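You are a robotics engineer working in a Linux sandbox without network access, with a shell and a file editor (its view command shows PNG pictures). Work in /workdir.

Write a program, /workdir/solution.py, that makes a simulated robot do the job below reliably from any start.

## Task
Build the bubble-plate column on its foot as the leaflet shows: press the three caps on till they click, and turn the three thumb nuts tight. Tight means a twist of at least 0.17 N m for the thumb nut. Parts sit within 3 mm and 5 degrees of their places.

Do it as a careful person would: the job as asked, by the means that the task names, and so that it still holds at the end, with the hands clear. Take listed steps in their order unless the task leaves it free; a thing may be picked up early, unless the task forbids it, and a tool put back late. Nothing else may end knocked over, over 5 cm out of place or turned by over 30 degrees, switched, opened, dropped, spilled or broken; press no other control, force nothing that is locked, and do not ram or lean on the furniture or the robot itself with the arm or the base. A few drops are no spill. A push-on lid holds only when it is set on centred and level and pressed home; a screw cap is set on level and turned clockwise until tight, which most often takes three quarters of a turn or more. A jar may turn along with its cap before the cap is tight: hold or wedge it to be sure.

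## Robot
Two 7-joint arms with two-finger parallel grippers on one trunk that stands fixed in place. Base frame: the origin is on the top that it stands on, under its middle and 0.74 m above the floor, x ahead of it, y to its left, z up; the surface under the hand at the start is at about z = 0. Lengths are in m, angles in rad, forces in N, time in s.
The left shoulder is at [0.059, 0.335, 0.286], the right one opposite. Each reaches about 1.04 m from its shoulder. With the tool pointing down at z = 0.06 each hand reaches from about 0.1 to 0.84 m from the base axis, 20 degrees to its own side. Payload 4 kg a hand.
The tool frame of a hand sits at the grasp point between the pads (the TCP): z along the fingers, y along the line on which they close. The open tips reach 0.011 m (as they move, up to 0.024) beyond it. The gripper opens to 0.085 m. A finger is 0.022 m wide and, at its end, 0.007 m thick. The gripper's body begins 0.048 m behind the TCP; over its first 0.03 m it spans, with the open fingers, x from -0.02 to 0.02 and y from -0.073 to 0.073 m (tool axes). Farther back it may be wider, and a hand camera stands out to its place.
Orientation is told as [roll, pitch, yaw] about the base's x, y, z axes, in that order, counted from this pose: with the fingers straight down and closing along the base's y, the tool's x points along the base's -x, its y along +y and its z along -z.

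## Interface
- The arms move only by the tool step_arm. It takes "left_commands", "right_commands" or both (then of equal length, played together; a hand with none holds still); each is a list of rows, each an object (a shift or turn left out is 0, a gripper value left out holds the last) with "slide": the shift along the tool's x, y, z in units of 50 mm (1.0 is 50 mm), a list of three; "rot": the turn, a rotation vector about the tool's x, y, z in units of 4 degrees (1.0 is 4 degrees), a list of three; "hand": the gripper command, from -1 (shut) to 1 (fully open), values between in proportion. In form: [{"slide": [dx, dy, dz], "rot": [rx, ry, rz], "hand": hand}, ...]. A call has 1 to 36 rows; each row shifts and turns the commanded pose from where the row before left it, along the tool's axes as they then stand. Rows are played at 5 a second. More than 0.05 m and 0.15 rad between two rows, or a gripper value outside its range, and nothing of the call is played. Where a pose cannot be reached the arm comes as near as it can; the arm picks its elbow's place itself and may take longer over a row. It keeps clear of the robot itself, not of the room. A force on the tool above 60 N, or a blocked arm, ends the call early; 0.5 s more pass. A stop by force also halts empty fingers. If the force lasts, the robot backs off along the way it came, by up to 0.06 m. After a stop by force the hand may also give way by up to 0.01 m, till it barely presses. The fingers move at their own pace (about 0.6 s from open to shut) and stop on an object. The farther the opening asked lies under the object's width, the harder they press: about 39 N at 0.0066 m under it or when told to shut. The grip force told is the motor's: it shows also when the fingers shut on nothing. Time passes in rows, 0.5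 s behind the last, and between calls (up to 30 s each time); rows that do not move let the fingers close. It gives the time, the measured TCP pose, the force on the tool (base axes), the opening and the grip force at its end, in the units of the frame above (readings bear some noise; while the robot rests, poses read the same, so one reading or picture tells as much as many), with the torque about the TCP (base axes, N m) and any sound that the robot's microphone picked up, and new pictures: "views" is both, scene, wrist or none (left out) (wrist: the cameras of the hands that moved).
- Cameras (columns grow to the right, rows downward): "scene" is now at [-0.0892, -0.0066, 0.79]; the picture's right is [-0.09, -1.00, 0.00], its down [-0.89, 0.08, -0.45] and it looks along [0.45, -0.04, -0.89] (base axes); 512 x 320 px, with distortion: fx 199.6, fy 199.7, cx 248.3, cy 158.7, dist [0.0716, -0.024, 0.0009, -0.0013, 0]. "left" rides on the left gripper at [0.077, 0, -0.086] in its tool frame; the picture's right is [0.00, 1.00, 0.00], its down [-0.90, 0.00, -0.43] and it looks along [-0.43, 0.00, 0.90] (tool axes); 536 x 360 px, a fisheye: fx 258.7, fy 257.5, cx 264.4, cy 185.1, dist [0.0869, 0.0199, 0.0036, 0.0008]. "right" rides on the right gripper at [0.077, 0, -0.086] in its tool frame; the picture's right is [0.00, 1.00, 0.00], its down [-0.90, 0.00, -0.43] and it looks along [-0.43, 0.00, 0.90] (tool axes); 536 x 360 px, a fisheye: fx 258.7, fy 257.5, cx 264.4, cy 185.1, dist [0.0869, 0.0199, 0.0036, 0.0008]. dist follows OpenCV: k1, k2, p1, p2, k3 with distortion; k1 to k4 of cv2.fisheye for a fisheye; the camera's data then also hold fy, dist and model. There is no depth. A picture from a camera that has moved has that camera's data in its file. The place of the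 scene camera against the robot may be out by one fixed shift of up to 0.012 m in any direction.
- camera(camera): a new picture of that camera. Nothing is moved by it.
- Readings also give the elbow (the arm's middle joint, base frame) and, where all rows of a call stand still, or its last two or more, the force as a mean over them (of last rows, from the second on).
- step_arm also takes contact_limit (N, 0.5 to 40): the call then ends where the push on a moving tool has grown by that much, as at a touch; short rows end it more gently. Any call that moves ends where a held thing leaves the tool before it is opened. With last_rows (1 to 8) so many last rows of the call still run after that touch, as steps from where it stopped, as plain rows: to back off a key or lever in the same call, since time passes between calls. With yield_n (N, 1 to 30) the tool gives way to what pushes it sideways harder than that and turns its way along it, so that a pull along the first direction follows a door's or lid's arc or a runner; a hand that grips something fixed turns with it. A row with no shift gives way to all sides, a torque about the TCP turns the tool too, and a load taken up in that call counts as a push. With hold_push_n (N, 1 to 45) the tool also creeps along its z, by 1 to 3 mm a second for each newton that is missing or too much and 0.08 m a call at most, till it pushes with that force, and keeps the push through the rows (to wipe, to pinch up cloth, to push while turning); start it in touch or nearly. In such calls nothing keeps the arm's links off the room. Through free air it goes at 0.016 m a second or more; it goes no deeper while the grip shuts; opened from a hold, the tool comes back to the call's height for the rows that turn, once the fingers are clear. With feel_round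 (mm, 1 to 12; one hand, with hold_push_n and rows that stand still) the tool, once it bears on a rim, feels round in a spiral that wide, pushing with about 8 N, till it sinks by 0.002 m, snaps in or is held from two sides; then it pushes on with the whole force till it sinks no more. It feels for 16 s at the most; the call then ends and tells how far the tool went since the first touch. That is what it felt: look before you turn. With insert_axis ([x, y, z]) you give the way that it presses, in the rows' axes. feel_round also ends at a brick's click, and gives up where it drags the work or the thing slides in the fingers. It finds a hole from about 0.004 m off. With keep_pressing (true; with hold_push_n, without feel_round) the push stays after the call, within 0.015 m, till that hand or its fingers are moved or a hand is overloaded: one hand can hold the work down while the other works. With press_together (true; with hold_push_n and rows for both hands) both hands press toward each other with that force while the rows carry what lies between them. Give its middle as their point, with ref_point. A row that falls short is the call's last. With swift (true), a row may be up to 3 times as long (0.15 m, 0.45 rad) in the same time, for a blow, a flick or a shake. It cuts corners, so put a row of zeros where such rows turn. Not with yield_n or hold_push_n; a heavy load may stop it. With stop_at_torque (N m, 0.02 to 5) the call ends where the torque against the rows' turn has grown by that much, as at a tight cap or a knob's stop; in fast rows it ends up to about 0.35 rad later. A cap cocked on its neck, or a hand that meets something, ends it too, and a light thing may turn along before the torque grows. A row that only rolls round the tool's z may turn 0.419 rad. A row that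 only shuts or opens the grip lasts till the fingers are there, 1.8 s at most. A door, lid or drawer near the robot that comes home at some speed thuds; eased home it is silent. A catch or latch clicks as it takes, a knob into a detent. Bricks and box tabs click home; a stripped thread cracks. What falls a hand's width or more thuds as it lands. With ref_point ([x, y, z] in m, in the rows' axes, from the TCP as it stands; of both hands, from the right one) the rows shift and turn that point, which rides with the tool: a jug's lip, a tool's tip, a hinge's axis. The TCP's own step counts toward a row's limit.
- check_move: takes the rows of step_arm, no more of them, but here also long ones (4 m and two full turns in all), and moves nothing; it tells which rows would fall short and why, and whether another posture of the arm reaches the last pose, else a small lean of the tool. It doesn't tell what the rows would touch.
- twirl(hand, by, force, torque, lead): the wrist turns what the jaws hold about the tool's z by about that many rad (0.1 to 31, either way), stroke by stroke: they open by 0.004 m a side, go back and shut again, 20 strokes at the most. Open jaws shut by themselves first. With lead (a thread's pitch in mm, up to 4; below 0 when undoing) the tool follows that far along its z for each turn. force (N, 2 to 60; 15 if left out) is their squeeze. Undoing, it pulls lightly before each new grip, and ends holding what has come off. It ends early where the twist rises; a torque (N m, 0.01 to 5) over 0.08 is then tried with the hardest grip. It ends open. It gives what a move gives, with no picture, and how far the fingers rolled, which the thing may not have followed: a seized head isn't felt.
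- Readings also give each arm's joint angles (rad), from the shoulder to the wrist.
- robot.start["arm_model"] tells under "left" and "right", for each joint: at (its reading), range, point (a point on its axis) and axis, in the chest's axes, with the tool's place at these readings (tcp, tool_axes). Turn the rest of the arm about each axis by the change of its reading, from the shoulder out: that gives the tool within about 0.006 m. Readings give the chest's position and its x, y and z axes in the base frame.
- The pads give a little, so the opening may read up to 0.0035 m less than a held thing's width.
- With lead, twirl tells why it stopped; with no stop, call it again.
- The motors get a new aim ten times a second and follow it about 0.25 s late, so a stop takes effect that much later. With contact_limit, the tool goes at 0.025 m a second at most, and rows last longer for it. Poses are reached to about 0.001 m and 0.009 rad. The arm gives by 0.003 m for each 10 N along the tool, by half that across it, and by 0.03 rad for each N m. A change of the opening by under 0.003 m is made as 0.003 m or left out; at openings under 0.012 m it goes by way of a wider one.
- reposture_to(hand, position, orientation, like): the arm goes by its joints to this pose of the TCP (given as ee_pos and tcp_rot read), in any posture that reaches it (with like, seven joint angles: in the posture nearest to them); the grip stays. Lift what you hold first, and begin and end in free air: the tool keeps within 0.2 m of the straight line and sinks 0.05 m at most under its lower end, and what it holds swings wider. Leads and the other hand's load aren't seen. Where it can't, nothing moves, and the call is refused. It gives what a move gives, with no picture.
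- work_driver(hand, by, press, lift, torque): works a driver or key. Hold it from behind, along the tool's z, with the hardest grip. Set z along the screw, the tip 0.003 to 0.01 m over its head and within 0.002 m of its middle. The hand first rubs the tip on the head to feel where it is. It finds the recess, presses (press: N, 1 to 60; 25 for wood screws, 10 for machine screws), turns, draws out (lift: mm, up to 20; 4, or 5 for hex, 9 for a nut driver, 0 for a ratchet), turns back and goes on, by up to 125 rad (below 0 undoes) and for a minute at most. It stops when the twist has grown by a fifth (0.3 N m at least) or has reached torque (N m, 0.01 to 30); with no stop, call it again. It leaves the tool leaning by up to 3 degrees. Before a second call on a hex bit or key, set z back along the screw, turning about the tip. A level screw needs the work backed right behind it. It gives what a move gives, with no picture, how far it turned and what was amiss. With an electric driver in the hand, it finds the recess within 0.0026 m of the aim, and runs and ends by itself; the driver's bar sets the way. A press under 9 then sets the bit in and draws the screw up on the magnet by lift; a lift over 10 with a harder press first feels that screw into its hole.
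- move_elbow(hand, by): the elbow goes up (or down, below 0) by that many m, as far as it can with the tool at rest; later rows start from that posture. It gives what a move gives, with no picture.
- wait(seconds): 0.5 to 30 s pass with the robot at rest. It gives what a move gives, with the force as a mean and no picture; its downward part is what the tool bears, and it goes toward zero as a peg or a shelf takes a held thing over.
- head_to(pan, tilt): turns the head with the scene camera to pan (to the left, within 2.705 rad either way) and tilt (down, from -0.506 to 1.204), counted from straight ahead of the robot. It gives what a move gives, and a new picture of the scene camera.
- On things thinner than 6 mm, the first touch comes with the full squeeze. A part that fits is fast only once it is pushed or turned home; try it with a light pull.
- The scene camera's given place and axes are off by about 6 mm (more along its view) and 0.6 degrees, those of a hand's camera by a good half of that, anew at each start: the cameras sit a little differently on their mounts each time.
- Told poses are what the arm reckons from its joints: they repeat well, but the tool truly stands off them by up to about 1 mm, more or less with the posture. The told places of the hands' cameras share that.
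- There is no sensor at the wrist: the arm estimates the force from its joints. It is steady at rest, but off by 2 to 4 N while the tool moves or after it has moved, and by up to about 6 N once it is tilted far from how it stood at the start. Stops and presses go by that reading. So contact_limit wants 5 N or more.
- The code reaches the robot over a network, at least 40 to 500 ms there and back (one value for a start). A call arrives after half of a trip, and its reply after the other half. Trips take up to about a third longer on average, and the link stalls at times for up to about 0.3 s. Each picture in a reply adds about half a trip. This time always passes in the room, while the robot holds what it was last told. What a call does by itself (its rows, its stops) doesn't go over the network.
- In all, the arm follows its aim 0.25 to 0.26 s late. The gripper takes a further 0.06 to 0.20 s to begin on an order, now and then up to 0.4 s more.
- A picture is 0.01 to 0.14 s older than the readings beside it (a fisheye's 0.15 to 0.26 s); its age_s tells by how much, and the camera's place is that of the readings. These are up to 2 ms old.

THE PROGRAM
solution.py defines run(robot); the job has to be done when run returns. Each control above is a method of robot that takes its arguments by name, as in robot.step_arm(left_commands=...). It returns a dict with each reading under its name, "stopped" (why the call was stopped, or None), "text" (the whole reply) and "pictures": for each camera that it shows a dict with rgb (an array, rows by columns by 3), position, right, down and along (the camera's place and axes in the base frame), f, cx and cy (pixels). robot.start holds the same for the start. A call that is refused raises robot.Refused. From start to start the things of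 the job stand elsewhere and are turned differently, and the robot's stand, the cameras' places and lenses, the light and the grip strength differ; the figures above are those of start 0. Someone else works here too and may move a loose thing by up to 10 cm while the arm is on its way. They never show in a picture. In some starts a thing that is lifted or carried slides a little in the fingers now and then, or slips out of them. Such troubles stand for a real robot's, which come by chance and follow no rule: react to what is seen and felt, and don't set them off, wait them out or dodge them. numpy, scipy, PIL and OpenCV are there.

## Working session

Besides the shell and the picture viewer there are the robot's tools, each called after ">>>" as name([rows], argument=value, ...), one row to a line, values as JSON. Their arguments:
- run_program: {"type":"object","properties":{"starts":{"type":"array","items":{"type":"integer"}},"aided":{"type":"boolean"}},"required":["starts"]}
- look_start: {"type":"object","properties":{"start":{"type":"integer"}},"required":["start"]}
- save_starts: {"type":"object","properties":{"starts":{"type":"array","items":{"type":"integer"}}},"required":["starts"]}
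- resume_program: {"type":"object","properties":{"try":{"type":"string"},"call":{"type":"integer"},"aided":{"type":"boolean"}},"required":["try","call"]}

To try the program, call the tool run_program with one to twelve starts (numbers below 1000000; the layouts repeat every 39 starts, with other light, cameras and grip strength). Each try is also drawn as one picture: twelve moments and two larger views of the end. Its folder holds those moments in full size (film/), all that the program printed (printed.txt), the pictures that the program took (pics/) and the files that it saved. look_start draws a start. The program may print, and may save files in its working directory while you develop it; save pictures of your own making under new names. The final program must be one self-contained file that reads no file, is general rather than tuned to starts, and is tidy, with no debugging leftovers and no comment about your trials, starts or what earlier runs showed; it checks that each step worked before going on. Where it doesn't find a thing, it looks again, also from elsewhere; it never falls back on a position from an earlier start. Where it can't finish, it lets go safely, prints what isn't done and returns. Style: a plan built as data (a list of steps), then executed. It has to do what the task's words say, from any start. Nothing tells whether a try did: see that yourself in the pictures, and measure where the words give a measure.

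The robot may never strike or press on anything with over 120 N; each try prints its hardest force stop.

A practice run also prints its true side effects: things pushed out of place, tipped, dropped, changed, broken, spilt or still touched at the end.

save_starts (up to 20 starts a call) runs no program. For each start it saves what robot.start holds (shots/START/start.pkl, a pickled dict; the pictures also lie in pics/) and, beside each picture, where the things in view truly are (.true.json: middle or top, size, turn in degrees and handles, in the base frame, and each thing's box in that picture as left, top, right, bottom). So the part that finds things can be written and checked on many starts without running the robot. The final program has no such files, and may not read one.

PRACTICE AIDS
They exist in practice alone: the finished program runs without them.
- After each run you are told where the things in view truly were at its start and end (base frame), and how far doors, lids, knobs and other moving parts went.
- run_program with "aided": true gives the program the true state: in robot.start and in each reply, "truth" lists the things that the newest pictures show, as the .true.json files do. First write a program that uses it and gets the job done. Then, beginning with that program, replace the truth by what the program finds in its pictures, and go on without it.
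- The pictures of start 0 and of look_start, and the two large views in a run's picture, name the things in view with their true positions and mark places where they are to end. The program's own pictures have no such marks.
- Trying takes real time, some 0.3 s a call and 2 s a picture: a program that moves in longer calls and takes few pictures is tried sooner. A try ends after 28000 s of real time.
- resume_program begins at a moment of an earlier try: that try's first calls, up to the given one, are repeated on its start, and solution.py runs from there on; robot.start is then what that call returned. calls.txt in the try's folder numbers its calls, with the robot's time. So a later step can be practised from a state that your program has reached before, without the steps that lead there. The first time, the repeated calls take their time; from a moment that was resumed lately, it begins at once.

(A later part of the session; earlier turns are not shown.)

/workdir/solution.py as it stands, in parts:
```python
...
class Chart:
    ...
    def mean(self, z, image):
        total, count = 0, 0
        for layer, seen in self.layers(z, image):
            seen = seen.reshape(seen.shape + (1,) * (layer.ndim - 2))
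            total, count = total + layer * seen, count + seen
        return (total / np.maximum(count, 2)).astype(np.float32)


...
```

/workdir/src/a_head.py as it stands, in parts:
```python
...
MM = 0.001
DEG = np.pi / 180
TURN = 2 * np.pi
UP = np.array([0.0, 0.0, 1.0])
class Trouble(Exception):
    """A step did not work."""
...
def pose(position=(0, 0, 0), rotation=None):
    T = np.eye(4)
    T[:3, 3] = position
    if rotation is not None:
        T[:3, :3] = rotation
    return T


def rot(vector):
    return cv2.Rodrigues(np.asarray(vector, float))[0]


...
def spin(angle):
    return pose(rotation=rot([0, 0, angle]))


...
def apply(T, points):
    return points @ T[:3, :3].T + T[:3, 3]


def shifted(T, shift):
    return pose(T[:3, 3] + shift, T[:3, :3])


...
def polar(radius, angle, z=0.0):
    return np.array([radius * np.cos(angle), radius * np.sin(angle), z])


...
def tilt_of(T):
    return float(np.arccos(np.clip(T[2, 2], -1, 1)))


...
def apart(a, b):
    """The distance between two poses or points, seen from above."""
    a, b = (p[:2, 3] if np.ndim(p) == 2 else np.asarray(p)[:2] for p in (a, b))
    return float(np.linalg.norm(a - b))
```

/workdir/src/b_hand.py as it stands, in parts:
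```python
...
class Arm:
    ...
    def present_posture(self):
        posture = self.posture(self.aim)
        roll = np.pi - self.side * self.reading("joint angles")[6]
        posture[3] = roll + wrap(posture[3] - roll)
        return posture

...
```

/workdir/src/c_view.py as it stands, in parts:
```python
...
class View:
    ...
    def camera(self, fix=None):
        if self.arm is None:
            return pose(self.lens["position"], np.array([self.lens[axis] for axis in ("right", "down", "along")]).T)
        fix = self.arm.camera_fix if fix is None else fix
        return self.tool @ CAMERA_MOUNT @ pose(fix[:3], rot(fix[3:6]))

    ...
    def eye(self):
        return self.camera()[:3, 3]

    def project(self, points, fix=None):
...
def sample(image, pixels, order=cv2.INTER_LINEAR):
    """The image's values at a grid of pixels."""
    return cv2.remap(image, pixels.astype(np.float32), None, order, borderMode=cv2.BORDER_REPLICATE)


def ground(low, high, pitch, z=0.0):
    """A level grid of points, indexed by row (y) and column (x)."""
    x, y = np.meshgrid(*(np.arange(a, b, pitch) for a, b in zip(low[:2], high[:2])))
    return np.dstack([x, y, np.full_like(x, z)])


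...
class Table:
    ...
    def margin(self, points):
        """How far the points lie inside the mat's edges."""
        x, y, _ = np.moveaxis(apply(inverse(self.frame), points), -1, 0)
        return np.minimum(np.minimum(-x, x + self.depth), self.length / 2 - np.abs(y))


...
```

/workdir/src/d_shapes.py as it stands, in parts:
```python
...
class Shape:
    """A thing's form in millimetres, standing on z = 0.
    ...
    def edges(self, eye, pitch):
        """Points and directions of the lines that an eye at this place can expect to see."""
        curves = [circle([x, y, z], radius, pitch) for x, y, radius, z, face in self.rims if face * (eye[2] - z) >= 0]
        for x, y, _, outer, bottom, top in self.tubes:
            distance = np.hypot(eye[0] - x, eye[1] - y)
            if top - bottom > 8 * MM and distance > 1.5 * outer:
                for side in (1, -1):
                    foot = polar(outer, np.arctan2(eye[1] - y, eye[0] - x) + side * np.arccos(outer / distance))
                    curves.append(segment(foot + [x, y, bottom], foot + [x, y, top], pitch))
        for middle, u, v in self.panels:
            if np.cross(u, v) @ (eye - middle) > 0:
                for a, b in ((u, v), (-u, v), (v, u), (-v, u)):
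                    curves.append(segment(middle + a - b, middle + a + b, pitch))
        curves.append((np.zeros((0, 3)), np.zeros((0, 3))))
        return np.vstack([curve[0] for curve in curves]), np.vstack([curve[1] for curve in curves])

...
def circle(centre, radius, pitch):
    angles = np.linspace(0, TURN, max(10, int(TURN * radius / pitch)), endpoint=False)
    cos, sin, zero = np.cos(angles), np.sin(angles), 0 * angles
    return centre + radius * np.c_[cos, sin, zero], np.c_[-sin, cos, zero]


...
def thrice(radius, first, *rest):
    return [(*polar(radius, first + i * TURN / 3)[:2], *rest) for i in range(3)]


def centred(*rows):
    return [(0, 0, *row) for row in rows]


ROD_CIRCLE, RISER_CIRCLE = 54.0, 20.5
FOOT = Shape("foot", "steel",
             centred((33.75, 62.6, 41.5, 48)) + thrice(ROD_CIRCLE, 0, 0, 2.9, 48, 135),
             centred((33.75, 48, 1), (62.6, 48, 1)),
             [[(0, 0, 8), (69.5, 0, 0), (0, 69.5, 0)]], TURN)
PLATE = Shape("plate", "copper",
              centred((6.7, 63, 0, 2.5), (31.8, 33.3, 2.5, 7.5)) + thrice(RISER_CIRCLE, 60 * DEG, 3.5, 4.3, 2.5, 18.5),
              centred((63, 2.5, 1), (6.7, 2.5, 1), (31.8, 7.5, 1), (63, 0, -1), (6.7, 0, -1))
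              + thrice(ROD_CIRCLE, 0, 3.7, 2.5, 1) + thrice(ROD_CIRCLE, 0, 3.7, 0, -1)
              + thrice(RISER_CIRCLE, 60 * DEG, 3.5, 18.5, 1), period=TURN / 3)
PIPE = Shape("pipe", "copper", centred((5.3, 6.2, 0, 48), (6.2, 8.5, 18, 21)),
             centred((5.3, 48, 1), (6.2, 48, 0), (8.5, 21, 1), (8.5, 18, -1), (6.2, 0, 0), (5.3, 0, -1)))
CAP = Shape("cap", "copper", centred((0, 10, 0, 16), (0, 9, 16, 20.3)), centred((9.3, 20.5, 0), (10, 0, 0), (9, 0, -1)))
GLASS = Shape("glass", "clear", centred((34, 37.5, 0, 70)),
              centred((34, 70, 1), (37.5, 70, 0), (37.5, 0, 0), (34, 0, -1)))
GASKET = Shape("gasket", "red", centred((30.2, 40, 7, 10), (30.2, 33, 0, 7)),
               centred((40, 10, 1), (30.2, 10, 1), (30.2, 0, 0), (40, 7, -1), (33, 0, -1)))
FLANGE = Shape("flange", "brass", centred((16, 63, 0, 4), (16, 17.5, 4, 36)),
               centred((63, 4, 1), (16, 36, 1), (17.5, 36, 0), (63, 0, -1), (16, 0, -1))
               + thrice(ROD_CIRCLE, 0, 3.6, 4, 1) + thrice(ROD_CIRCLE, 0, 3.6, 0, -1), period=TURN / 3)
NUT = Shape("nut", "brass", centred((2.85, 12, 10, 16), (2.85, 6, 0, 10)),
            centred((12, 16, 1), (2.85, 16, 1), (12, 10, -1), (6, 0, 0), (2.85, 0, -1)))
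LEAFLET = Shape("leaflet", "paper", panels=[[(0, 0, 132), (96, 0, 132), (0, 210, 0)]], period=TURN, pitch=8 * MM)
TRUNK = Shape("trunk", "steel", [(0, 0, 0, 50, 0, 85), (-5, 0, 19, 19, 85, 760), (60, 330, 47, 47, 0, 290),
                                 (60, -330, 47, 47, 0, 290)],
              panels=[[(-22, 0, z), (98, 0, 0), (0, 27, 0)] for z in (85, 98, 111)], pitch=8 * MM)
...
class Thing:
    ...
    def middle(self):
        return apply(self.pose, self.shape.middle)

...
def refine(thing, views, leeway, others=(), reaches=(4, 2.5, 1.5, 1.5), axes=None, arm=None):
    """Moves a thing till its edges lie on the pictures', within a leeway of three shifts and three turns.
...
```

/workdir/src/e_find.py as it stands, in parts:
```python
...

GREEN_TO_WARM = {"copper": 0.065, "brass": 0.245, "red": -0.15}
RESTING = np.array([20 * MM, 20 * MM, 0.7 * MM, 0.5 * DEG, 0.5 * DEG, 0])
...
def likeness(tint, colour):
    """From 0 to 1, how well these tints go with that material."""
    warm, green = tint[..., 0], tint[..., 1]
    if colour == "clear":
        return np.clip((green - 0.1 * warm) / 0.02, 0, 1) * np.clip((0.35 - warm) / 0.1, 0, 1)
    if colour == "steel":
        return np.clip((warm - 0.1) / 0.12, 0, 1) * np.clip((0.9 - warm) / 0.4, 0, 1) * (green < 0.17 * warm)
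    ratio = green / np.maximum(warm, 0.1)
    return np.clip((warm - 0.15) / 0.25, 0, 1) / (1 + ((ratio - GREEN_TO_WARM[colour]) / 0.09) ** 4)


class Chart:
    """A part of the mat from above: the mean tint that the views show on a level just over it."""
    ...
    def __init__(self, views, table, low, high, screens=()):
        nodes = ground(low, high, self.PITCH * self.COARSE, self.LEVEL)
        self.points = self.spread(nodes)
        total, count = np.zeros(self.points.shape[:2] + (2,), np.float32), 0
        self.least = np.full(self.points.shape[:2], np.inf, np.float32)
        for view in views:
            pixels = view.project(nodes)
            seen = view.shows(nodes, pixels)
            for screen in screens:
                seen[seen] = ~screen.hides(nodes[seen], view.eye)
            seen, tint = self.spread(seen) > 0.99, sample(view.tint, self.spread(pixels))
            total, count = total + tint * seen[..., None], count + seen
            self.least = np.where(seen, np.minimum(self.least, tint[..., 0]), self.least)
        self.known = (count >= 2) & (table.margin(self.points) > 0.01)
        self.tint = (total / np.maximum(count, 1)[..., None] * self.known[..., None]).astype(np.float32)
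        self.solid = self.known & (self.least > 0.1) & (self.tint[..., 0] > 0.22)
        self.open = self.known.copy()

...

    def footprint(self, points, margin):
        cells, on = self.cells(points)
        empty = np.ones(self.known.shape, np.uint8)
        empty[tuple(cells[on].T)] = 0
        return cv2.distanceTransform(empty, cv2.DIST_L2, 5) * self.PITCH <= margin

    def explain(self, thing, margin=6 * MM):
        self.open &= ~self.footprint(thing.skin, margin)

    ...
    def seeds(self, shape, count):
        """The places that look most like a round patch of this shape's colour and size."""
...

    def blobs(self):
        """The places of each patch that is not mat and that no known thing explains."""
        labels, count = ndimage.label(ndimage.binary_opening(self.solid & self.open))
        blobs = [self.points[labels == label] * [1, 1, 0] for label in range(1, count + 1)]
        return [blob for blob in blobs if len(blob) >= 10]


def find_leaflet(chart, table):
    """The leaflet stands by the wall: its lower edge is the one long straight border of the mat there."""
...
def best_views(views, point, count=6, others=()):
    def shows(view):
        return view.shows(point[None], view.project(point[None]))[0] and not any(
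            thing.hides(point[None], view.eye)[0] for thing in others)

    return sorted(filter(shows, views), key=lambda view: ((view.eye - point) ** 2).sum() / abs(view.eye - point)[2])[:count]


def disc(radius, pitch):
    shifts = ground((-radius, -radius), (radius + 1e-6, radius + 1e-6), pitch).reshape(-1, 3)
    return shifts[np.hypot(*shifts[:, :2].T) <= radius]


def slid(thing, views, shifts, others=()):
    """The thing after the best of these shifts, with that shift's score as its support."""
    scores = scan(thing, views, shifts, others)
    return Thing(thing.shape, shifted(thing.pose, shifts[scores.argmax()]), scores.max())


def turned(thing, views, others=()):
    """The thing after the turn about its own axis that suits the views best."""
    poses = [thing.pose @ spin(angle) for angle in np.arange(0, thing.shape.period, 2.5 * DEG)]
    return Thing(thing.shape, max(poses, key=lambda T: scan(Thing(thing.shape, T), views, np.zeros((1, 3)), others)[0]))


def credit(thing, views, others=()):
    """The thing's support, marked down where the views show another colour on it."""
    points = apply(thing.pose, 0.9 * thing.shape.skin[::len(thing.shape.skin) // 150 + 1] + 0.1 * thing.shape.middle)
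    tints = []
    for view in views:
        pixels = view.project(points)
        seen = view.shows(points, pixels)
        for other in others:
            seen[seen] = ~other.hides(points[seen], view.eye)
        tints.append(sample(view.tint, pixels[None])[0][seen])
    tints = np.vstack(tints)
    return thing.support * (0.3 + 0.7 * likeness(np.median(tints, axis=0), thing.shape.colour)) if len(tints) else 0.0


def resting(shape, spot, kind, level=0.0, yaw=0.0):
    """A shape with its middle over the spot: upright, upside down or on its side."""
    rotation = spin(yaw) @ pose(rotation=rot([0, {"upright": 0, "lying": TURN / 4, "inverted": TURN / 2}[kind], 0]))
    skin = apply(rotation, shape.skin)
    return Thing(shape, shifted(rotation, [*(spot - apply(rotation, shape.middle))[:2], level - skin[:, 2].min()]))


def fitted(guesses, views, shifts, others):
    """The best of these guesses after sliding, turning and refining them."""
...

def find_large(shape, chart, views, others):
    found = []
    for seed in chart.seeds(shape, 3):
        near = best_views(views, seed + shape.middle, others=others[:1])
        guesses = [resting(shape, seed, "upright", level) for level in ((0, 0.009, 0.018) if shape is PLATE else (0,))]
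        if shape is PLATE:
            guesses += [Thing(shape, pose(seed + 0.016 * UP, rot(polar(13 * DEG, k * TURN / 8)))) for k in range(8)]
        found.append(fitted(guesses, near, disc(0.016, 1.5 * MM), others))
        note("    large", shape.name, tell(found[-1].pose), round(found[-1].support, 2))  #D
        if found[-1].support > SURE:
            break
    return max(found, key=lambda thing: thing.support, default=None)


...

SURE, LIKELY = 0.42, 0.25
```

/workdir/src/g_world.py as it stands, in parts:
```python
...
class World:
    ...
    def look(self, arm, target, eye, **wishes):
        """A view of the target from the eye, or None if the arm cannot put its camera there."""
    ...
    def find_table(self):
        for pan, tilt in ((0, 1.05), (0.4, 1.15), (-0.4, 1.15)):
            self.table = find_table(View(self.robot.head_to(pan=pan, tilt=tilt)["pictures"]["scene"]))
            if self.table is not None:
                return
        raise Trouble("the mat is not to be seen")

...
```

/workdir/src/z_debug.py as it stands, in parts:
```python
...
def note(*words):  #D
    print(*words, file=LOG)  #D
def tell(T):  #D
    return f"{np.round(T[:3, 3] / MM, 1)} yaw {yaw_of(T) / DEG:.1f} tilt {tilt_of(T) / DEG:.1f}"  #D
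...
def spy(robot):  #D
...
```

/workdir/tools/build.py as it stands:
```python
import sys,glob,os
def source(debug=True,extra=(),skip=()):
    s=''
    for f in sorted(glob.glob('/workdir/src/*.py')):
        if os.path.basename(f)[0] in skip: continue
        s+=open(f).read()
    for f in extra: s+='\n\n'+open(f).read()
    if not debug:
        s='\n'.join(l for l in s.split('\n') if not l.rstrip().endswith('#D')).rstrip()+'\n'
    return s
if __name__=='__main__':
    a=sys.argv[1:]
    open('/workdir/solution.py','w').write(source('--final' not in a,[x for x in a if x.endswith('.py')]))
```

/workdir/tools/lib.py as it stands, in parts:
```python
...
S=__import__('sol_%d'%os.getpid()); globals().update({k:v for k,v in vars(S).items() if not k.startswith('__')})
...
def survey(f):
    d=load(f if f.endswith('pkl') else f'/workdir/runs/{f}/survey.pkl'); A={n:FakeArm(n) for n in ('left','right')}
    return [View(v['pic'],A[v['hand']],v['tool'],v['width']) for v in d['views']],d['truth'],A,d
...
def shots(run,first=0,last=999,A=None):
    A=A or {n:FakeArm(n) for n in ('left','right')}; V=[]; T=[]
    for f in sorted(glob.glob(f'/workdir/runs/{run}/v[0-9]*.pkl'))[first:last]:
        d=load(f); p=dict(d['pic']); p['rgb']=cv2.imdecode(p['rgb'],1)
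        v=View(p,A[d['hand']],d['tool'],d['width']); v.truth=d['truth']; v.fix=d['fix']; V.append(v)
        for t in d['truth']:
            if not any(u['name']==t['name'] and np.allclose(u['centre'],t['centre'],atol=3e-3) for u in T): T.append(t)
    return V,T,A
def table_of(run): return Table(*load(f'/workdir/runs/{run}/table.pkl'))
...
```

View /workdir/v/a.png

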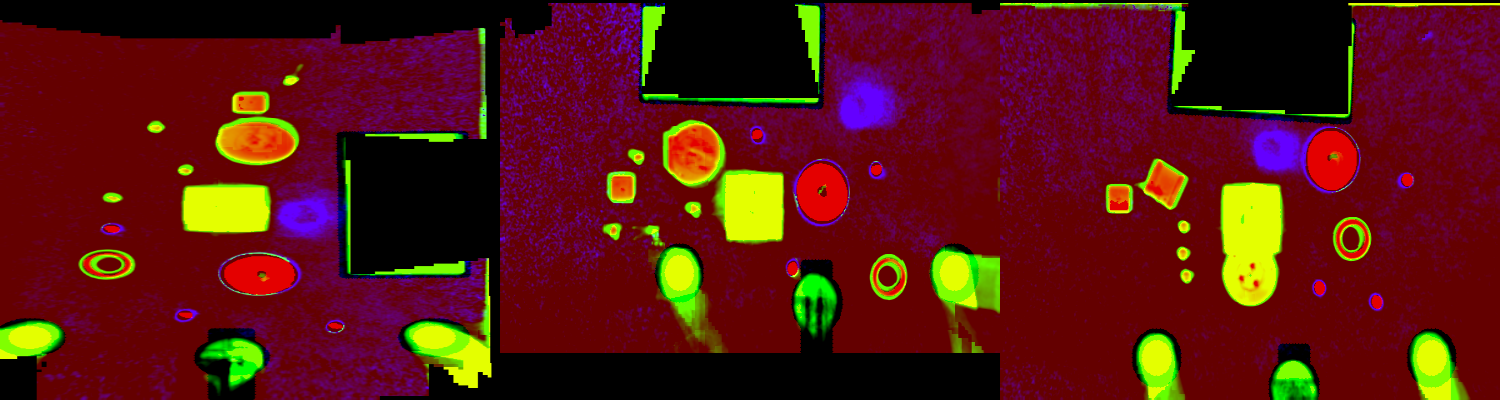

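```bash
cd /workdir; python3 - <<'E'
s=open('/workdir/src/d_shapes.py').read()
s=s.replace("(60, 330, 47, 47, 0, 290)","(60, 330, 0, 47, 0, 290)").replace("(60, -330, 47, 47, 0, 290)","(60, -330, 0, 47, 0, 290)")
s=s.replace('''FOOT = Shape("foot", "steel",
             centred((33.75, 62.6, 41.5, 48)) + thrice(ROD_CIRCLE, 0, 0, 2.9, 48, 135),
             centred((33.75, 48, 1), (62.6, 48, 1)),
             [[(0, 0, 8), (69.5, 0, 0), (0, 69.5, 0)]], TURN)''','''RING_RIMS = centred((33.75, 48, 1), (62.6, 48, 1))
RING = Shape("ring", "steel", centred((33.75, 62.6, 41.5, 48)), RING_RIMS)
FOOT = Shape("foot", "steel",
             centred((33.75, 62.6, 41.5, 48), (33.75, 38, 8, 41.5)) + thrice(ROD_CIRCLE, 0, 0, 2.9, 48, 135),
             RING_RIMS, [[(0, 0, 8), (69.5, 0, 0), (0, 69.5, 0)]], TURN)''')
s=s.replace('''            if top - bottom > 8 * MM and distance > 1.5 * outer:''','''            if top - bottom > 8 * MM and distance > 1.5 * outer:''')
s=s.replace('''LEAFLET = Shape(''','''PARTS = {PLATE: 1, FLANGE: 1, GASKET: 1, GLASS: 1, NUT: 3, CAP: 3, PIPE: 1}
LEAFLET = Shape(''')
open('/workdir/src/d_shapes.py','w').write(s)

s=open('/workdir/src/e_find.py').read()
s=s.replace('''    if colour == "steel":
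        return np.clip((warm - 0.1) / 0.12, 0, 1) * np.clip((0.9 - warm) / 0.4, 0, 1) * (green < 0.17 * warm)
''','')
s=s.replace('''GREEN_TO_WARM =''','''SURE, LIKELY = 0.42, 0.25
GREEN_TO_WARM =''').replace("\n\nSURE, LIKELY = 0.42, 0.25\n","\n",1) if False else s.replace("\n\nSURE, LIKELY = 0.42, 0.25\n","").replace("GREEN_TO_WARM =","SURE, LIKELY = 0.42, 0.25\nGREEN_TO_WARM =")
s=s.replace('''    def blobs(self):
        """The places of each patch that is not mat and that no known thing explains."""
        labels, count = ndimage.label(ndimage.binary_opening(self.solid & self.open))
''','''    def blobs(self, depth=1.5 * PITCH):
        """The places of each patch that is not mat and that no known thing explains, from this deep within it."""
        solid = self.solid & self.open
        solid = solid if depth < 0.02 else ndimage.binary_fill_holes(solid)
        deep = cv2.distanceTransform(solid.astype(np.uint8), cv2.DIST_L2, 5) * self.PITCH >= depth
        labels, count = ndimage.label(ndimage.binary_dilation(deep))
''').replace("if len(blob) >= 10]","if len(blob) >= 7]")
s=s.replace('''    def footprint(self, points, margin):''','''    def knows(self, points):
        cells, on = self.cells(points)
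        on[on] = self.known[tuple(cells[on].T)]
        return on

    def footprint(self, points, margin):''')
a=s.index('def find_large(')
s=s[:a]+'''def around(spot, things):
    return [thing for thing in things if apart(thing.pose, spot) < thing.shape.radius + 0.11 and thing.shape is not TRUNK]


def find_foot(chart, views):
    """Places where the foot's ring may be, the likeliest first."""
    found = []
    for blob in chart.blobs(0.046):
        spot = blob.mean(0)
        rings = [slid(Thing(RING, pose(spot)), [view], blob - spot) for view in best_views(views, spot + 0.048 * UP, 3)]
        found += [Thing(RING, ring.pose, ring.support + np.mean([other.support * (apart(other.pose, ring.pose) < 0.012)
                                                                 for other in rings])) for ring in rings]
    found.sort(key=lambda ring: -ring.support)
    note("    foot", *(f"{np.round(t.pose[:2, 3] / MM)} {t.support:.2f}" for t in found[:5]))  #D
    return [ring for i, ring in enumerate(found) if all(apart(ring.pose, better.pose) > 0.03 for better in found[:i])]


def calibrate(arm, foot, views, leeway):
    """Fits the arm's camera and the foot together; the views are from all round, which tells the two apart."""
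    equations = [[[1 / leeway, 0, 0, 0, 0], [0, 1 / leeway, 0, 0, 0], [0, 0, 250, 0, 0], [0, 0, 0, 250, 0]]]
    for view in views:
        ring = slid(Thing(RING, foot.pose), [view], disc(0.018, MM))
        seen_off = np.c_[np.eye(2), -view.camera()[:2, :2], (ring.pose - foot.pose)[:2, 3]]
        equations.append(seen_off * 500 * (ring.support > 0.3))
    equations = np.vstack(equations)
    shift = np.linalg.lstsq(equations[:, :4], equations[:, 4])[0]
    arm.camera_fix = arm.camera_fix + np.r_[shift[2:], np.zeros(7)]
    foot = Thing(foot.shape, shifted(foot.pose, [*shift[:2], 0]))
    leeway = np.array([leeway, leeway, 1 * MM, 0.1 * DEG, 0.1 * DEG, 2 * DEG])
    if foot.shape is RING:
        foot = refine(foot, views, leeway, reaches=(6, 4, 2.5), arm=arm)
        foot = turned(Thing(FOOT, foot.pose), views[:3])
    return refine(foot, views, leeway, reaches=(4, 2.5, 1.5, 1.5), arm=arm)


def find_large(shape, chart, views, things):
    found = []
    for seed in chart.seeds(shape, 3):
        others = around(seed, things)
        guesses = [resting(shape, seed, "upright", level) for level in ((0, 0.009, 0.018) if shape is PLATE else (0,))]
        if shape is PLATE:
            guesses += [Thing(shape, pose(seed + 0.016 * UP, rot(polar(13 * DEG, k * TURN / 8)))) for k in range(8)]
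        found.append(fitted(guesses, best_views(views, seed + shape.height * UP, 6, others), disc(0.018, 1.5 * MM), others))
        note("    large", shape.name, tell(found[-1].pose), round(found[-1].support, 2))  #D
        if found[-1].support > SURE:
            break
    return found


def find_small(shapes, blob, views, things, levels=(0.0,), any_way_up=False):
    """Each of these shapes as it would best fit into the blob."""
    spot = blob.mean(0)
    others = around(spot, things)
    near = best_views(views, spot + (max(levels) + 0.025) * UP, 6, others)
    shifts = (blob[:, None] - spot + [[0, 0, 0], [MM, MM, 0]]).reshape(-1, 3)
    found = [fitted([resting(shape, spot, "upright", level) for level in levels], near, shifts, others) for shape in shapes]
    for shape in shapes if any_way_up else ():
        found.append(fitted([resting(shape, spot, "inverted", levels[0])], near, shifts, others))
        lying = [resting(shape, spot, "lying", levels[0], yaw) for yaw in np.arange(0, TURN, 12 * DEG)]
        found.append(fitted(lying, near[:4], shifts[::2], others))
    note("    blob", np.round(spot[:2] / MM), len(blob), *(f"{t.shape.name}/{tilt_of(t.pose) / DEG:.0f}/{t.pose[2, 3] / MM:.0f} {t.support:.2f}" for t in found))  #D
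    return found
'''
s=s.replace("    tints = np.vstack(tints)\n","    tints = np.vstack([np.zeros((0, 2)), *tints])\n")
open('/workdir/src/e_find.py','w').write(s)

s=open('/workdir/src/g_world.py').read()
s+='''
    def chart(self, views, spot=None, reach=0.0):
        corners = apply(self.table.frame, ground((-0.8, -0.6), (0.01, 0.61), 0.4).reshape(-1, 3))
        low, high = (corners.min(0), corners.max(0)) if spot is None else (spot - reach, spot + reach)
        chart = Chart(views, self.table, low, high, self.fixtures[1:])
        for thing in self.fixtures + self.column[:1]:
            chart.explain(thing, 0.008 if thing.shape is FOOT else 0.014)
        return chart

    def find_fixtures(self, views):
        leaflet = find_leaflet(self.chart(views), self.table)
        if leaflet is None:
            raise Trouble("the leaflet is not to be seen")
        note("leaflet", tell(leaflet.pose))  #D
        self.fixtures.append(leaflet)

    def circle_foot(self, arm, foot):
        """Close views of the foot, with the hand turned differently for each."""
        heading = np.arctan2(*(foot.pose[:3, 3] - arm.shoulder)[1::-1])
        stations = [(45, 0.22, 0.25, 0), (100, 0.31, 0.1, 0.45), (150, 0.21, 0.3, -0.25),
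                    (205, 0.21, 0.2, 0.25), (260, 0.31, 0.35, -0.45), (315, 0.22, 0.25, 0)]
        ring, views = foot.pose[:3, 3] + 0.048 * UP, []
        for roll, height, ahead, aside in stations[::1 if arm.present_posture()[3] < np.pi else -1]:
            yaw = heading + roll * DEG
            views.append(self.look(arm, ring, ring + height * apply(spin(yaw), np.array([-ahead, aside, 1])), yaw=yaw))
        return [view for view in views if view is not None]

    def find_foot(self, views):
        """Finds the foot, and calibrates each hand's camera on it."""
        for foot in find_foot(self.chart(views), views)[:3]:
            self.clutter = circle(foot.pose[:3, 3] + FOOT.height * UP, ROD_CIRCLE * MM, 5 * MM)[0]
            for arm in sorted(self.arms, key=lambda arm: abs(apart(arm.shoulder, foot.pose) - 0.48)):
                close = self.circle_foot(arm, foot)
                far = best_views([view for view in views if view.arm is arm], foot.pose[:3, 3] + 0.048 * UP, 4)
                fit = calibrate(arm, foot, close + far, 1 * MM if self.column else 20 * MM)
                note("calibrated", arm.name, len(close), len(far), tell(fit.pose), round(fit.support, 2), np.round(arm.camera_fix * np.r_[[1e3] * 7, 1, 1], 1))  #D
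                if fit.support < SURE:
                    arm.camera_fix = np.zeros(9)
                    if len(close) >= 3 and not self.column:
                        break
                elif len(close) >= 3:
                    arm.foot, foot = fit.pose, fit
                    self.column = [fit]
            if self.column:
                self.clutter = np.zeros((0, 3))
                return
        raise Trouble("the foot is not to be seen")

    def missing(self):
        known = self.column + self.loose + [arm.load for arm in self.arms if arm.load]
        return [shape for shape, count in PARTS.items() if sum(thing.shape is shape for thing in known) < count]

    def things(self, but=None):
        return [thing for thing in self.fixtures + self.column + self.loose if thing is not but]

    def admit(self, chart, found, least):
        """Takes the best of these finds for the parts that are missing; tells whether it took any."""
        before = len(self.loose)
        for thing in sorted(found, key=lambda thing: -thing.support):
            taken = any(np.linalg.norm(thing.middle - other.middle) < 0.018 for other in self.loose[before:])
            if thing.support > least and thing.shape in self.missing() and not taken:
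                self.loose.append(thing)
                chart.explain(thing)
                note("  found", thing.shape.name, tell(thing.pose), round(thing.support, 2))  #D
        return len(self.loose) > before

    def update(self, views, spot=None, reach=0.0):
        """Brings what is known of the loose things up to date, on the whole mat or round a spot."""
        chart = self.chart(views, spot, reach)
        for thing in list(self.loose):
            if chart.knows(thing.middle[None])[0]:
                others = around(thing.middle, self.things(thing))
                again = fitted([thing], best_views(views, thing.middle + thing.shape.middle, 6, others), disc(4 * MM, MM), others)
                note("  again", thing.shape.name, tell(again.pose), round(again.support, 2))  #D
                if again.support < LIKELY:
                    self.loose.remove(thing)
                    continue
                thing.pose, thing.support = again.pose, again.support
            chart.explain(thing)
        for shape in self.missing():
            if shape.radius > 0.02:
                self.admit(chart, find_large(shape, chart, views, self.things()), LIKELY)
        for thorough in (False, True, True):
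            shapes, found = [shape for shape in self.missing() if shape.radius < 0.02], []
            for blob in chart.blobs() if shapes else ():
                if len(blob) < 200:
                    found += find_small(shapes, blob, views, self.things(), any_way_up=thorough)
                elif thorough and len(blob) < 2500:
                    found += find_small(shapes, blob, views, self.things(), (0.0, 0.018))
            if thorough and shapes and len(self.column) == 1 and chart.knows(self.column[0].middle[None])[0]:
                found += find_small(shapes, self.column[0].pose[:3, 3] + disc(0.028, 2 * MM), views, self.things(), (0.008,))
            if not self.admit(chart, found, LIKELY if thorough else SURE) and thorough:
                break
        self.map_clutter(chart, views)

    def map_clutter(self, chart, views):
        """Whatever else stands on the mat: each unexplained place is taken to be as tall as the views allow."""
        base = np.vstack([np.zeros((0, 3)), *chart.blobs()])[::2]
        stacks = [self.clutter[~chart.knows(self.clutter)], base + 0.018 * UP]
        for height in (0.03, 0.045, 0.06):
            for view in views if len(base) else ():
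                points = base + height * UP
                pixels = view.project(points)
                base = base[~view.shows(points, pixels) | (sample(view.tint, pixels[None])[0, :, 0] > 0.1)]
                if len(base) == 0:
                    break
            stacks.append(base + height * UP)
        self.clutter = np.vstack(stacks)

    def take_stock(self):
        self.find_table()
        views = self.survey()
        self.find_fixtures(views)
        self.find_foot(views)
        self.update(views)
'''
open('/workdir/src/g_world.py','w').write(s)
E
cat > /tmp/body.py <<'E'
def run(robot):
    w=World(spy(robot))
    t0=time.process_time()
    try:
        w.take_stock()
    except Trouble as e: print(e)
    pickle.dump((w.table.frame,w.table.depth,w.table.length),open('table.pkl','wb'))
    print('missing',[s.name for s in w.missing()],round(time.process_time()-t0,1))
E
python3 tools/build.py /tmp/body.py
cat > /tmp/t.py <<'E'
import sys; sys.path.insert(0,'/workdir/tools')
from lib import *
S.LOG=sys.stdout
def offline(f):
    V,T,A=shots(f); w=World.__new__(World); w.table=table_of(f); w.fixtures=[Thing(TRUNK,pose())]; w.column=[]; w.loose=[]; w.clutter=np.zeros((0,3)); w.arms=list(A.values())
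    for a in w.arms: a.load=None
    return w,V,T
for f in sys.argv[1:]:
    w,V,T=offline(f); t0=time.time(); print('=====',f)
    w.find_fixtures(V); foot=find_foot(w.chart(V),V)[0]
    for a in w.arms:
        foot=calibrate(a,foot,best_views([v for v in V if v.arm is a],foot.pose[:3,3]+0.048*UP,6),1*MM if w.column else 20*MM); w.column=[foot]
        print(tell(foot.pose),foot.support,np.round(a.camera_fix*np.r_[[1e3]*7,1,1],1))
    print(time.time()-t0); w.update(V); print(time.time()-t0,len(w.clutter),[s.name for s in w.missing()])
E
python3 /tmp/t.py 025_start9 025_start1
```

```text
===== 025_start9
leaflet [644.9  78.2   0. ] yaw -3.0 tilt 0.0
    foot [339.  99.] 1.27 [335. 103.] 1.22 [337. 101.] 1.16 [469. -93.] 0.38 [447. -95.] 0.36
[339.  100.8  -0.1] yaw -0.0 tilt 0.1 0.7240368715005817 [-1.1  3.4  0.5  3.1 -1.7  3.5  5.1 -1.3  0.2]
[338.8 101.   -0.1] yaw 0.1 tilt 0.1 0.7032538565733542 [ 0.9  3.2 -2.5  3.8  2.8 -3.2 -3.2 -0.4  0.2]
3.314452648162842
    large plate [226.1 105.    4.9] yaw 42.9 tilt 4.4 0.78
  found plate [226.1 105.    4.9] yaw 42.9 tilt 4.4 0.78
    large flange [458.8 -92.4  -0.3] yaw 90.1 tilt 0.7 0.74
  found flange [458.8 -92.4  -0.3] yaw 90.1 tilt 0.7 0.74
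    large gasket [ 297.9 -140.7    0.6] yaw 0.0 tilt 0.1 0.88
  found gasket [ 297.9 -140.7    0.6] yaw 0.0 tilt 0.1 0.88
    large glass [476.2  55.3  -0.9] yaw 0.0 tilt 0.7 0.58
  found glass [476.2  55.3  -0.9] yaw 0.0 tilt 0.7 0.58
    blob [ 418. -271.] 142 nut/0/-0 0.79 cap/0/0 0.13 pipe/0/0 0.12
    blob [ 172. -198.] 148 nut/0/0 0.81 cap/0/0 0.13 pipe/0/0 0.11
    blob [455. -93.] 19 nut/0/-0 0.10 cap/0/-0 0.31 pipe/0/0 0.28
    blob [200. -60.] 147 nut/0/1 0.84 cap/0/0 0.14 pipe/0/0 0.11
    blob [225. 257.] 86 nut/0/0 0.11 cap/0/0 0.58 pipe/0/-0 0.33
    blob [323. 264.] 92 nut/0/0 0.12 cap/0/0 0.63 pipe/0/-0 0.37
    blob [270. 266.] 97 nut/0/0 0.12 cap/0/0 0.60 pipe/0/-0 0.32
    blob [765. 708.] 28 nut/0/-0 0.16 cap/0/0 0.43 pipe/0/0 0.34
  found nut [200.4 -60.4   0.6] yaw -0.0 tilt 0.1 0.84
  found nut [ 172.5 -197.7    0.4] yaw -0.0 tilt 0.1 0.81
  found nut [ 417.3 -270.4   -0.2] yaw 0.0 tilt 0.0 0.79
  found cap [323.8 263.5   0.2] yaw -0.0 tilt 0.0 0.63
  found cap [270.8 265.8   0.3] yaw 0.0 tilt 0.0 0.6
  found cap [225.2 257.6   0.2] yaw 0.0 tilt 0.0 0.58
    blob [ -10. -348.] 401 pipe/0/18 0.19
    blob [455. -93.] 19 pipe/0/0 0.28 pipe/180/48 0.28 pipe/92/9 0.34
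    blob [409. 311.] 1377 pipe/0/18 0.39
    blob [-10. 326.] 239 pipe/0/-0 0.17
    blob [379. 420.] 764 pipe/0/-0 0.21
    blob [765. 708.] 28 pipe/0/0 0.34 pipe/180/48 0.30 pipe/86/7 0.12
    blob [339. 101.] 613 pipe/0/8 0.23
  found pipe [396.  327.6  17.7] yaw 0.0 tilt 0.1 0.39
7.385812520980835 2919 []
===== 025_start1
leaflet [ 461.2 -280.5    0. ] yaw -89.4 tilt 0.0
    foot [450.   9.] 1.34 [446.  13.] 1.21 [444.  13.] 1.11 [644. -55.] 0.54 [636. -33.] 0.49
[444.5  12.9   0.2] yaw -90.1 tilt 0.0 0.6982795773511895 [ 0.6  1.1 -5.1 -1.3 -2.1  1.6 -6.   0.4 -0.1]
[450.7   9.4  -0.5] yaw -90.0 tilt 0.0 0.7325611836965675 [-0.8  0.8 -1.4  5.   1.5  0.7  4.5 -0.3 -0.6]
2.896698236465454
    large plate [649.5 -41.3  17.8] yaw 74.3 tilt 0.5 0.55
  found plate [649.5 -41.3  17.8] yaw 74.3 tilt 0.5 0.55
    large flange [250.6 -45.6  -1. ] yaw 44.1 tilt 1.0 0.54
  found flange [250.6 -45.6  -1. ] yaw 44.1 tilt 1.0 0.54
    large gasket [281.8 208.    0.2] yaw 0.0 tilt 0.4 0.58
  found gasket [281.8 208.    0.2] yaw 0.0 tilt 0.4 0.58
    large glass [ 431.  -117.8   -0.5] yaw -0.0 tilt 0.6 0.44
  found glass [ 431.  -117.8   -0.5] yaw -0.0 tilt 0.6 0.44
    blob [  93. -169.] 66 nut/0/-0 0.59 cap/0/0 0.12 pipe/0/0 0.09
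    blob [835. -96.] 76 nut/0/-0 0.13 cap/0/0 0.40 pipe/0/0 0.47
    blob [127.  78.] 72 nut/0/1 0.54 cap/0/-0 0.12 pipe/0/-0 0.11
    blob [564.  77.] 59 nut/0/-0 0.10 cap/0/-0 0.42 pipe/0/0 0.28
    blob [693. 126.] 60 nut/0/-0 0.09 cap/0/0 0.52 pipe/0/-0 0.28
    blob [388. 197.] 82 nut/0/-0 0.55 cap/0/0 0.13 pipe/0/-0 0.13
    blob [481. 195.] 38 nut/0/0 0.11 cap/0/-0 0.47 pipe/0/-0 0.28
    blob [  4. 367.] 104 nut/0/0 0.08 cap/0/-0 0.18 pipe/0/-0 0.22
  found nut [  93.9 -168.6   -0.4] yaw 0.0 tilt 0.0 0.59
  found nut [389.7 197.   -0.2] yaw 0.0 tilt 0.0 0.55
  found nut [120.4  81.3   0.6] yaw 0.0 tilt 0.0 0.54
  found cap [695.2 123.    0.1] yaw -0.0 tilt 0.0 0.52
  found pipe [833.4 -96.    0.1] yaw -0.0 tilt 0.2 0.47
  found cap [483.  194.2  -0.2] yaw -0.0 tilt 0.1 0.47
  found cap [567.4  74.5  -0. ] yaw -0.0 tilt 0.0 0.42
5.8248419761657715 3720 []
```

```bash
cd /workdir; python3 - <<'E'
s=open('/workdir/src/e_find.py').read()
s=s.replace("(table.margin(self.points) > 0.01)","(table.margin(self.points) > 0.035)")
s=s.replace("self.footprint(thing.skin, margin)","self.footprint(np.vstack([thing.skin, thing.middle]), margin)")
open('/workdir/src/e_find.py','w').write(s)
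E
python3 tools/build.py /tmp/body.py
```

```text
(no output)
```

>>> run_program(starts=[0,7,11,14,21,36], aided=true)

```text
start 0: the program ran to its end; ended at 189 s after 108 calls; force stops 0; side effects: none; picture: runs/026_start0/film.png
truly, at the start (base frame, m): bubble plate middle [0.442, 0.277, 0.026], turned -55.0 degrees; overflow pipe middle [0.366, 0.101, 0.032], turned 92.0 degrees; sight glass middle [0.159, -0.124, 0.035], turned -43.0 degrees; red gasket middle [0.324, -0.359, 0.005], turned 56.0 degrees; brass flange middle [0.386, -0.154, 0.018], turned 77.0 degrees; bubble cap middle [0.235, 0.223, 0.011], turned -178.0 degrees; bubble cap middle [0.287, 0.248, 0.011], turned -148.0 degrees; bubble cap middle [0.182, 0.137, 0.011], turned -54.0 degrees; thumb nut middle [0.482, -0.28, 0.008], turned -176.0 degrees; thumb nut middle [0.319, -0.014, 0.008], turned -54.0 degrees; thumb nut middle [0.483, 0.127, 0.008], turned 132.0 degrees; plate rest middle [0.399, 0.284, 0.009], turned -94.0 degrees; leaflet middle [0.655, 0.088, 0.133], turned -92.0 degrees; peg block middle [0.38, 0.42, 0.015], turned -90.0 degrees
truly, at the end (base frame, m): bubble plate middle [0.442, 0.277, 0.026], turned -55.0 degrees; overflow pipe middle [0.366, 0.101, 0.032], turned 92.0 degrees; sight glass middle [0.159, -0.124, 0.035], turned -43.0 degrees; red gasket middle [0.324, -0.359, 0.005], turned 56.0 degrees; brass flange middle [0.386, -0.154, 0.018], turned 77.0 degrees; bubble cap middle [0.235, 0.223, 0.011], turned -178.0 degrees; bubble cap middle [0.287, 0.248, 0.011], turned -148.0 degrees; bubble cap middle [0.182, 0.137, 0.011], turned -54.0 degrees; thumb nut middle [0.482, -0.28, 0.008], turned -176.0 degrees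; thumb nut middle [0.319, -0.014, 0.008], turned -54.0 degrees; thumb nut middle [0.483, 0.127, 0.008], turned 132.0 degrees; plate rest middle [0.399, 0.284, 0.009], turned -94.0 degrees; leaflet middle [0.655, 0.088, 0.133], turned -92.0 degrees; peg block middle [0.38, 0.42, 0.015], turned -90.0 degrees
missing [] 11.7

start 7: the program ran to its end; ended at 193 s after 111 calls; force stops 0; side effects: none; picture: runs/026_start7/film.png
truly, at the start (base frame, m): bubble plate middle [0.453, 0.22, 0.021], turned 81.0 degrees; overflow pipe middle [0.349, 0.104, 0.032], turned 114.0 degrees; sight glass middle [0.147, 0.104, 0.035], turned 74.0 degrees; red gasket middle [0.187, -0.246, 0.005], turned 72.0 degrees; brass flange middle [0.309, -0.082, 0.018], turned 53.0 degrees; bubble cap middle [0.151, 0.453, 0.011], turned -31.0 degrees; bubble cap middle [0.217, 0.423, 0.011], turned 165.0 degrees; bubble cap middle [0.206, 0.201, 0.011], turned 20.0 degrees; thumb nut middle [0.509, -0.236, 0.008], turned 2.0 degrees; thumb nut middle [0.174, -0.07, 0.008], turned 179.0 degrees; thumb nut middle [0.321, -0.359, 0.008], turned -82.0 degrees; leaflet middle [0.66, 0.024, 0.133], turned -89.0 degrees; plate rest middle [0.391, 0.275, 0.009], turned -85.0 degrees
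truly, at the end (base frame, m): bubble plate middle [0.453, 0.22, 0.021], turned 81.0 degrees; overflow pipe middle [0.349, 0.104, 0.032], turned 114.0 degrees; sight glass middle [0.147, 0.104, 0.035], turned 74.0 degrees; red gasket middle [0.187, -0.246, 0.005], turned 72.0 degrees; brass flange middle [0.309, -0.082, 0.018], turned 53.0 degrees; bubble cap middle [0.151, 0.453, 0.011], turned -31.0 degrees; bubble cap middle [0.217, 0.423, 0.011], turned 165.0 degrees; bubble cap middle [0.206, 0.201, 0.011], turned 20.0 degrees; thumb nut middle [0.509, -0.236, 0.008], turned 2.0 degrees; thumb nut middle [0.174, -0.07, 0.008], turned 179.0 degrees; thumb nut middle [0.321, -0.359, 0.008], turned -82.0 degrees; plate rest middle [0.391, 0.275, 0.009], turned -85.0 degrees; leaflet middle [0.66, 0.024, 0.133], turned -89.0 degrees; peg block middle [0.38, 0.42, 0.015], turned -90.0 degrees
missing [] 11.2

start 11: the program ran to its end; ended at 207 s after 115 calls; force stops 0; side effects: none; picture: runs/026_start11/film.png
truly, at the start (base frame, m): bubble plate middle [0.454, 0.251, 0.024], turned 5.0 degrees; overflow pipe middle [0.278, 0.224, 0.008], turned 177.0 degrees; sight glass middle [0.192, -0.079, 0.035], turned 36.0 degrees; red gasket middle [0.175, 0.092, 0.005], turned 112.0 degrees; brass flange middle [0.408, -0.123, 0.018], turned -178.0 degrees; bubble cap middle [0.204, 0.328, 0.011], turned 76.0 degrees; bubble cap middle [0.344, 0.274, 0.011], turned 12.0 degrees; bubble cap middle [0.3, 0.254, 0.011], turned -160.0 degrees; thumb nut middle [0.307, -0.325, 0.008], turned 51.0 degrees; thumb nut middle [0.36, -0.018, 0.008], turned 130.0 degrees; thumb nut middle [0.456, -0.232, 0.008], turned -136.0 degrees;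 leaflet middle [0.66, 0.169, 0.133], turned -90.0 degrees; plate rest middle [0.431, 0.312, 0.009], turned -110.0 degrees; peg block middle [0.38, 0.42, 0.015], turned -90.0 degrees
truly, at the end (base frame, m): bubble plate middle [0.454, 0.251, 0.024], turned 5.0 degrees; overflow pipe middle [0.278, 0.224, 0.008], turned 177.0 degrees; sight glass middle [0.192, -0.079, 0.035], turned 36.0 degrees; red gasket middle [0.175, 0.092, 0.005], turned 112.0 degrees; brass flange middle [0.408, -0.123, 0.018], turned -178.0 degrees; bubble cap middle [0.204, 0.328, 0.011], turned 76.0 degrees; bubble cap middle [0.344, 0.274, 0.011], turned 12.0 degrees; bubble cap middle [0.3, 0.254, 0.011], turned -160.0 degrees; thumb nut middle [0.307, -0.325, 0.008], turned 51.0 degrees; thumb nut middle [0.36, -0.018, 0.008], turned 130.0 degrees; thumb nut middle [0.456, -0.232, 0.008], turned -136.0 degrees; plate rest middle [0.431, 0.312, 0.009], turned -110.0 degrees; leaflet middle [0.66, 0.169, 0.133], turned -90.0 degrees; peg block middle [0.38, 0.42, 0.015], turned -90.0 degrees
missing [] 12.4

start 14: the program ran to its end; ended at 200 s after 121 calls; force stops 0; side effects: none; picture: runs/026_start14/film.png
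truly, at the start (base frame, m): bubble plate middle [0.393, 0.194, 0.026], turned 94.0 degrees; overflow pipe middle [0.385, 0.412, 0.024], turned -102.0 degrees; sight glass middle [0.468, 0.02, 0.035], turned -100.0 degrees; red gasket middle [0.136, -0.137, 0.005], turned -12.0 degrees; brass flange middle [0.445, -0.171, 0.018], turned -100.0 degrees; bubble cap middle [0.315, 0.313, 0.011], turned -150.0 degrees; bubble cap middle [0.199, 0.105, 0.011], turned 42.0 degrees; bubble cap middle [0.203, 0.032, 0.011], turned -30.0 degrees; thumb nut middle [0.452, -0.275, 0.008], turned 100.0 degrees; thumb nut middle [0.36, -0.311, 0.008], turned 85.0 degrees; thumb nut middle [0.217, -0.027, 0.008], turned -128.0 degrees; plate rest middle [0.41, 0.153, 0.009], turned -87.0 degrees; leaflet middle [0.639, -0.007, 0.133], turned -92.0 degrees; peg block middle [0.38, 0.32, 0.015], turned -90.0 degrees
truly, at the end (base frame, m): bubble plate middle [0.393, 0.194, 0.026], turned 94.0 degrees; overflow pipe middle [0.385, 0.412, 0.024], turned -102.0 degrees; sight glass middle [0.468, 0.02, 0.035], turned -100.0 degrees; red gasket middle [0.136, -0.137, 0.005], turned -12.0 degrees; brass flange middle [0.445, -0.171, 0.018], turned -100.0 degrees; bubble cap middle [0.315, 0.313, 0.011], turned -150.0 degrees; bubble cap middle [0.199, 0.105, 0.011], turned 42.0 degrees; bubble cap middle [0.203, 0.032, 0.011], turned -30.0 degrees; thumb nut middle [0.452, -0.275, 0.008], turned 100.0 degrees; thumb nut middle [0.36, -0.311, 0.008], turned 85.0 degrees; thumb nut middle [0.217, -0.027, 0.008], turned -128.0 degrees; plate rest middle [0.41, 0.153, 0.009], turned -87.0 degrees; leaflet middle [0.639, -0.007, 0.133], turned -92.0 degrees; peg block middle [0.38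, 0.32, 0.015], turned -90.0 degrees
missing [] 11.2

start 21: the program ran to its end; ended at 234 s after 132 calls; force stops 0; side effects: none; picture: runs/026_start21/film.png
truly, at the start (base frame, m): bubble plate middle [0.306, 0.054, 0.024], turned 87.0 degrees; overflow pipe middle [0.374, 0.243, 0.024], turned 175.0 degrees; sight glass middle [0.196, -0.263, 0.035], turned -109.0 degrees; red gasket middle [0.302, -0.439, 0.005], turned 91.0 degrees; brass flange middle [0.334, -0.191, 0.018], turned 173.0 degrees; bubble cap middle [0.337, -0.052, 0.011], turned -162.0 degrees; bubble cap middle [0.11, -0.029, 0.011], turned 38.0 degrees; bubble cap middle [0.291, 0.205, 0.011], turned -19.0 degrees; thumb nut middle [0.432, -0.334, 0.008], turned -143.0 degrees; thumb nut middle [0.106, -0.112, 0.008], turned 163.0 degrees; thumb nut middle [0.328, -0.344, 0.008], turned 157.0 degrees; leaflet middle [0.526, 0.002, 0.133], turned -92.0 degrees; plate rest middle [0.259, 0.108, 0.009], turned -87.0 degrees
truly, at the end (base frame, m): bubble plate middle [0.306, 0.054, 0.024], turned 87.0 degrees; overflow pipe middle [0.374, 0.243, 0.024], turned 175.0 degrees; sight glass middle [0.196, -0.263, 0.035], turned -109.0 degrees; red gasket middle [0.302, -0.439, 0.005], turned 91.0 degrees; brass flange middle [0.334, -0.191, 0.018], turned 173.0 degrees; bubble cap middle [0.337, -0.052, 0.011], turned -162.0 degrees; bubble cap middle [0.11, -0.029, 0.011], turned 38.0 degrees; bubble cap middle [0.291, 0.205, 0.011], turned -19.0 degrees; thumb nut middle [0.432, -0.334, 0.008], turned -143.0 degrees; thumb nut middle [0.106, -0.112, 0.008], turned 163.0 degrees; thumb nut middle [0.328, -0.344, 0.008], turned 157.0 degrees; plate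 rest middle [0.259, 0.108, 0.009], turned -87.0 degrees; leaflet middle [0.526, 0.002, 0.133], turned -92.0 degrees; peg block middle [0.28, 0.27, 0.015], turned -90.0 degrees
missing [] 13.4

start 36: the program ran to its end; ended at 12 s after 4 calls; force stops 0; side effects: none; picture: runs/026_start36/film.png
truly, at the start (base frame, m): bubble plate middle [0.331, 0.084, 0.026], turned -80.0 degrees; overflow pipe middle [0.28, 0.239, 0.024], turned 115.0 degrees; sight glass middle [0.175, 0.046, 0.035], turned 24.0 degrees; red gasket middle [0.056, -0.126, 0.005], turned 89.0 degrees; brass flange middle [0.366, -0.245, 0.018], turned -31.0 degrees; bubble cap middle [0.439, 0.139, 0.011], turned 168.0 degrees; bubble cap middle [0.331, 0.356, 0.011], turned -158.0 degrees; bubble cap middle [0.212, 0.234, 0.011], turned 178.0 degrees; thumb nut middle [0.514, -0.401, 0.008], turned 94.0 degrees; thumb nut middle [0.192, -0.152, 0.008], turned 47.0 degrees; thumb nut middle [0.244, -0.339, 0.008], turned 58.0 degrees; leaflet middle [0.589, -0.038, 0.133], turned -91.0 degrees; plate rest middle [0.352, 0.128, 0.009], turned -70.0 degrees; peg block middle [0.33, 0.27, 0.015], turned -90.0 degrees
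truly, at the end (base frame, m): bubble plate middle [0.331, 0.084, 0.026], turned -80.0 degrees; overflow pipe middle [0.28, 0.239, 0.024], turned 115.0 degrees; sight glass middle [0.175, 0.046, 0.035], turned 24.0 degrees; red gasket middle [0.056, -0.126, 0.005], turned 89.0 degrees; brass flange middle [0.366, -0.245, 0.018], turned -31.0 degrees; bubble cap middle [0.439, 0.139, 0.011], turned 168.0 degrees; bubble cap middle [0.331, 0.356, 0.011], turned -158.0 degrees; bubble cap middle [0.212, 0.234, 0.011], turned 178.0 degrees; thumb nut middle [0.514, -0.401, 0.008], turned 94.0 degrees; thumb nut middle [0.192, -0.152, 0.008], turned 47.0 degrees; thumb nut middle [0.244, -0.339, 0.008], turned 58.0 degrees; leaflet middle [0.589, -0.038, 0.133], turned -91.0 degrees
there is no clear way for the right arm
missing ['plate', 'flange', 'gasket', 'glass', 'nut', 'cap', 'pipe'] 0.2
```

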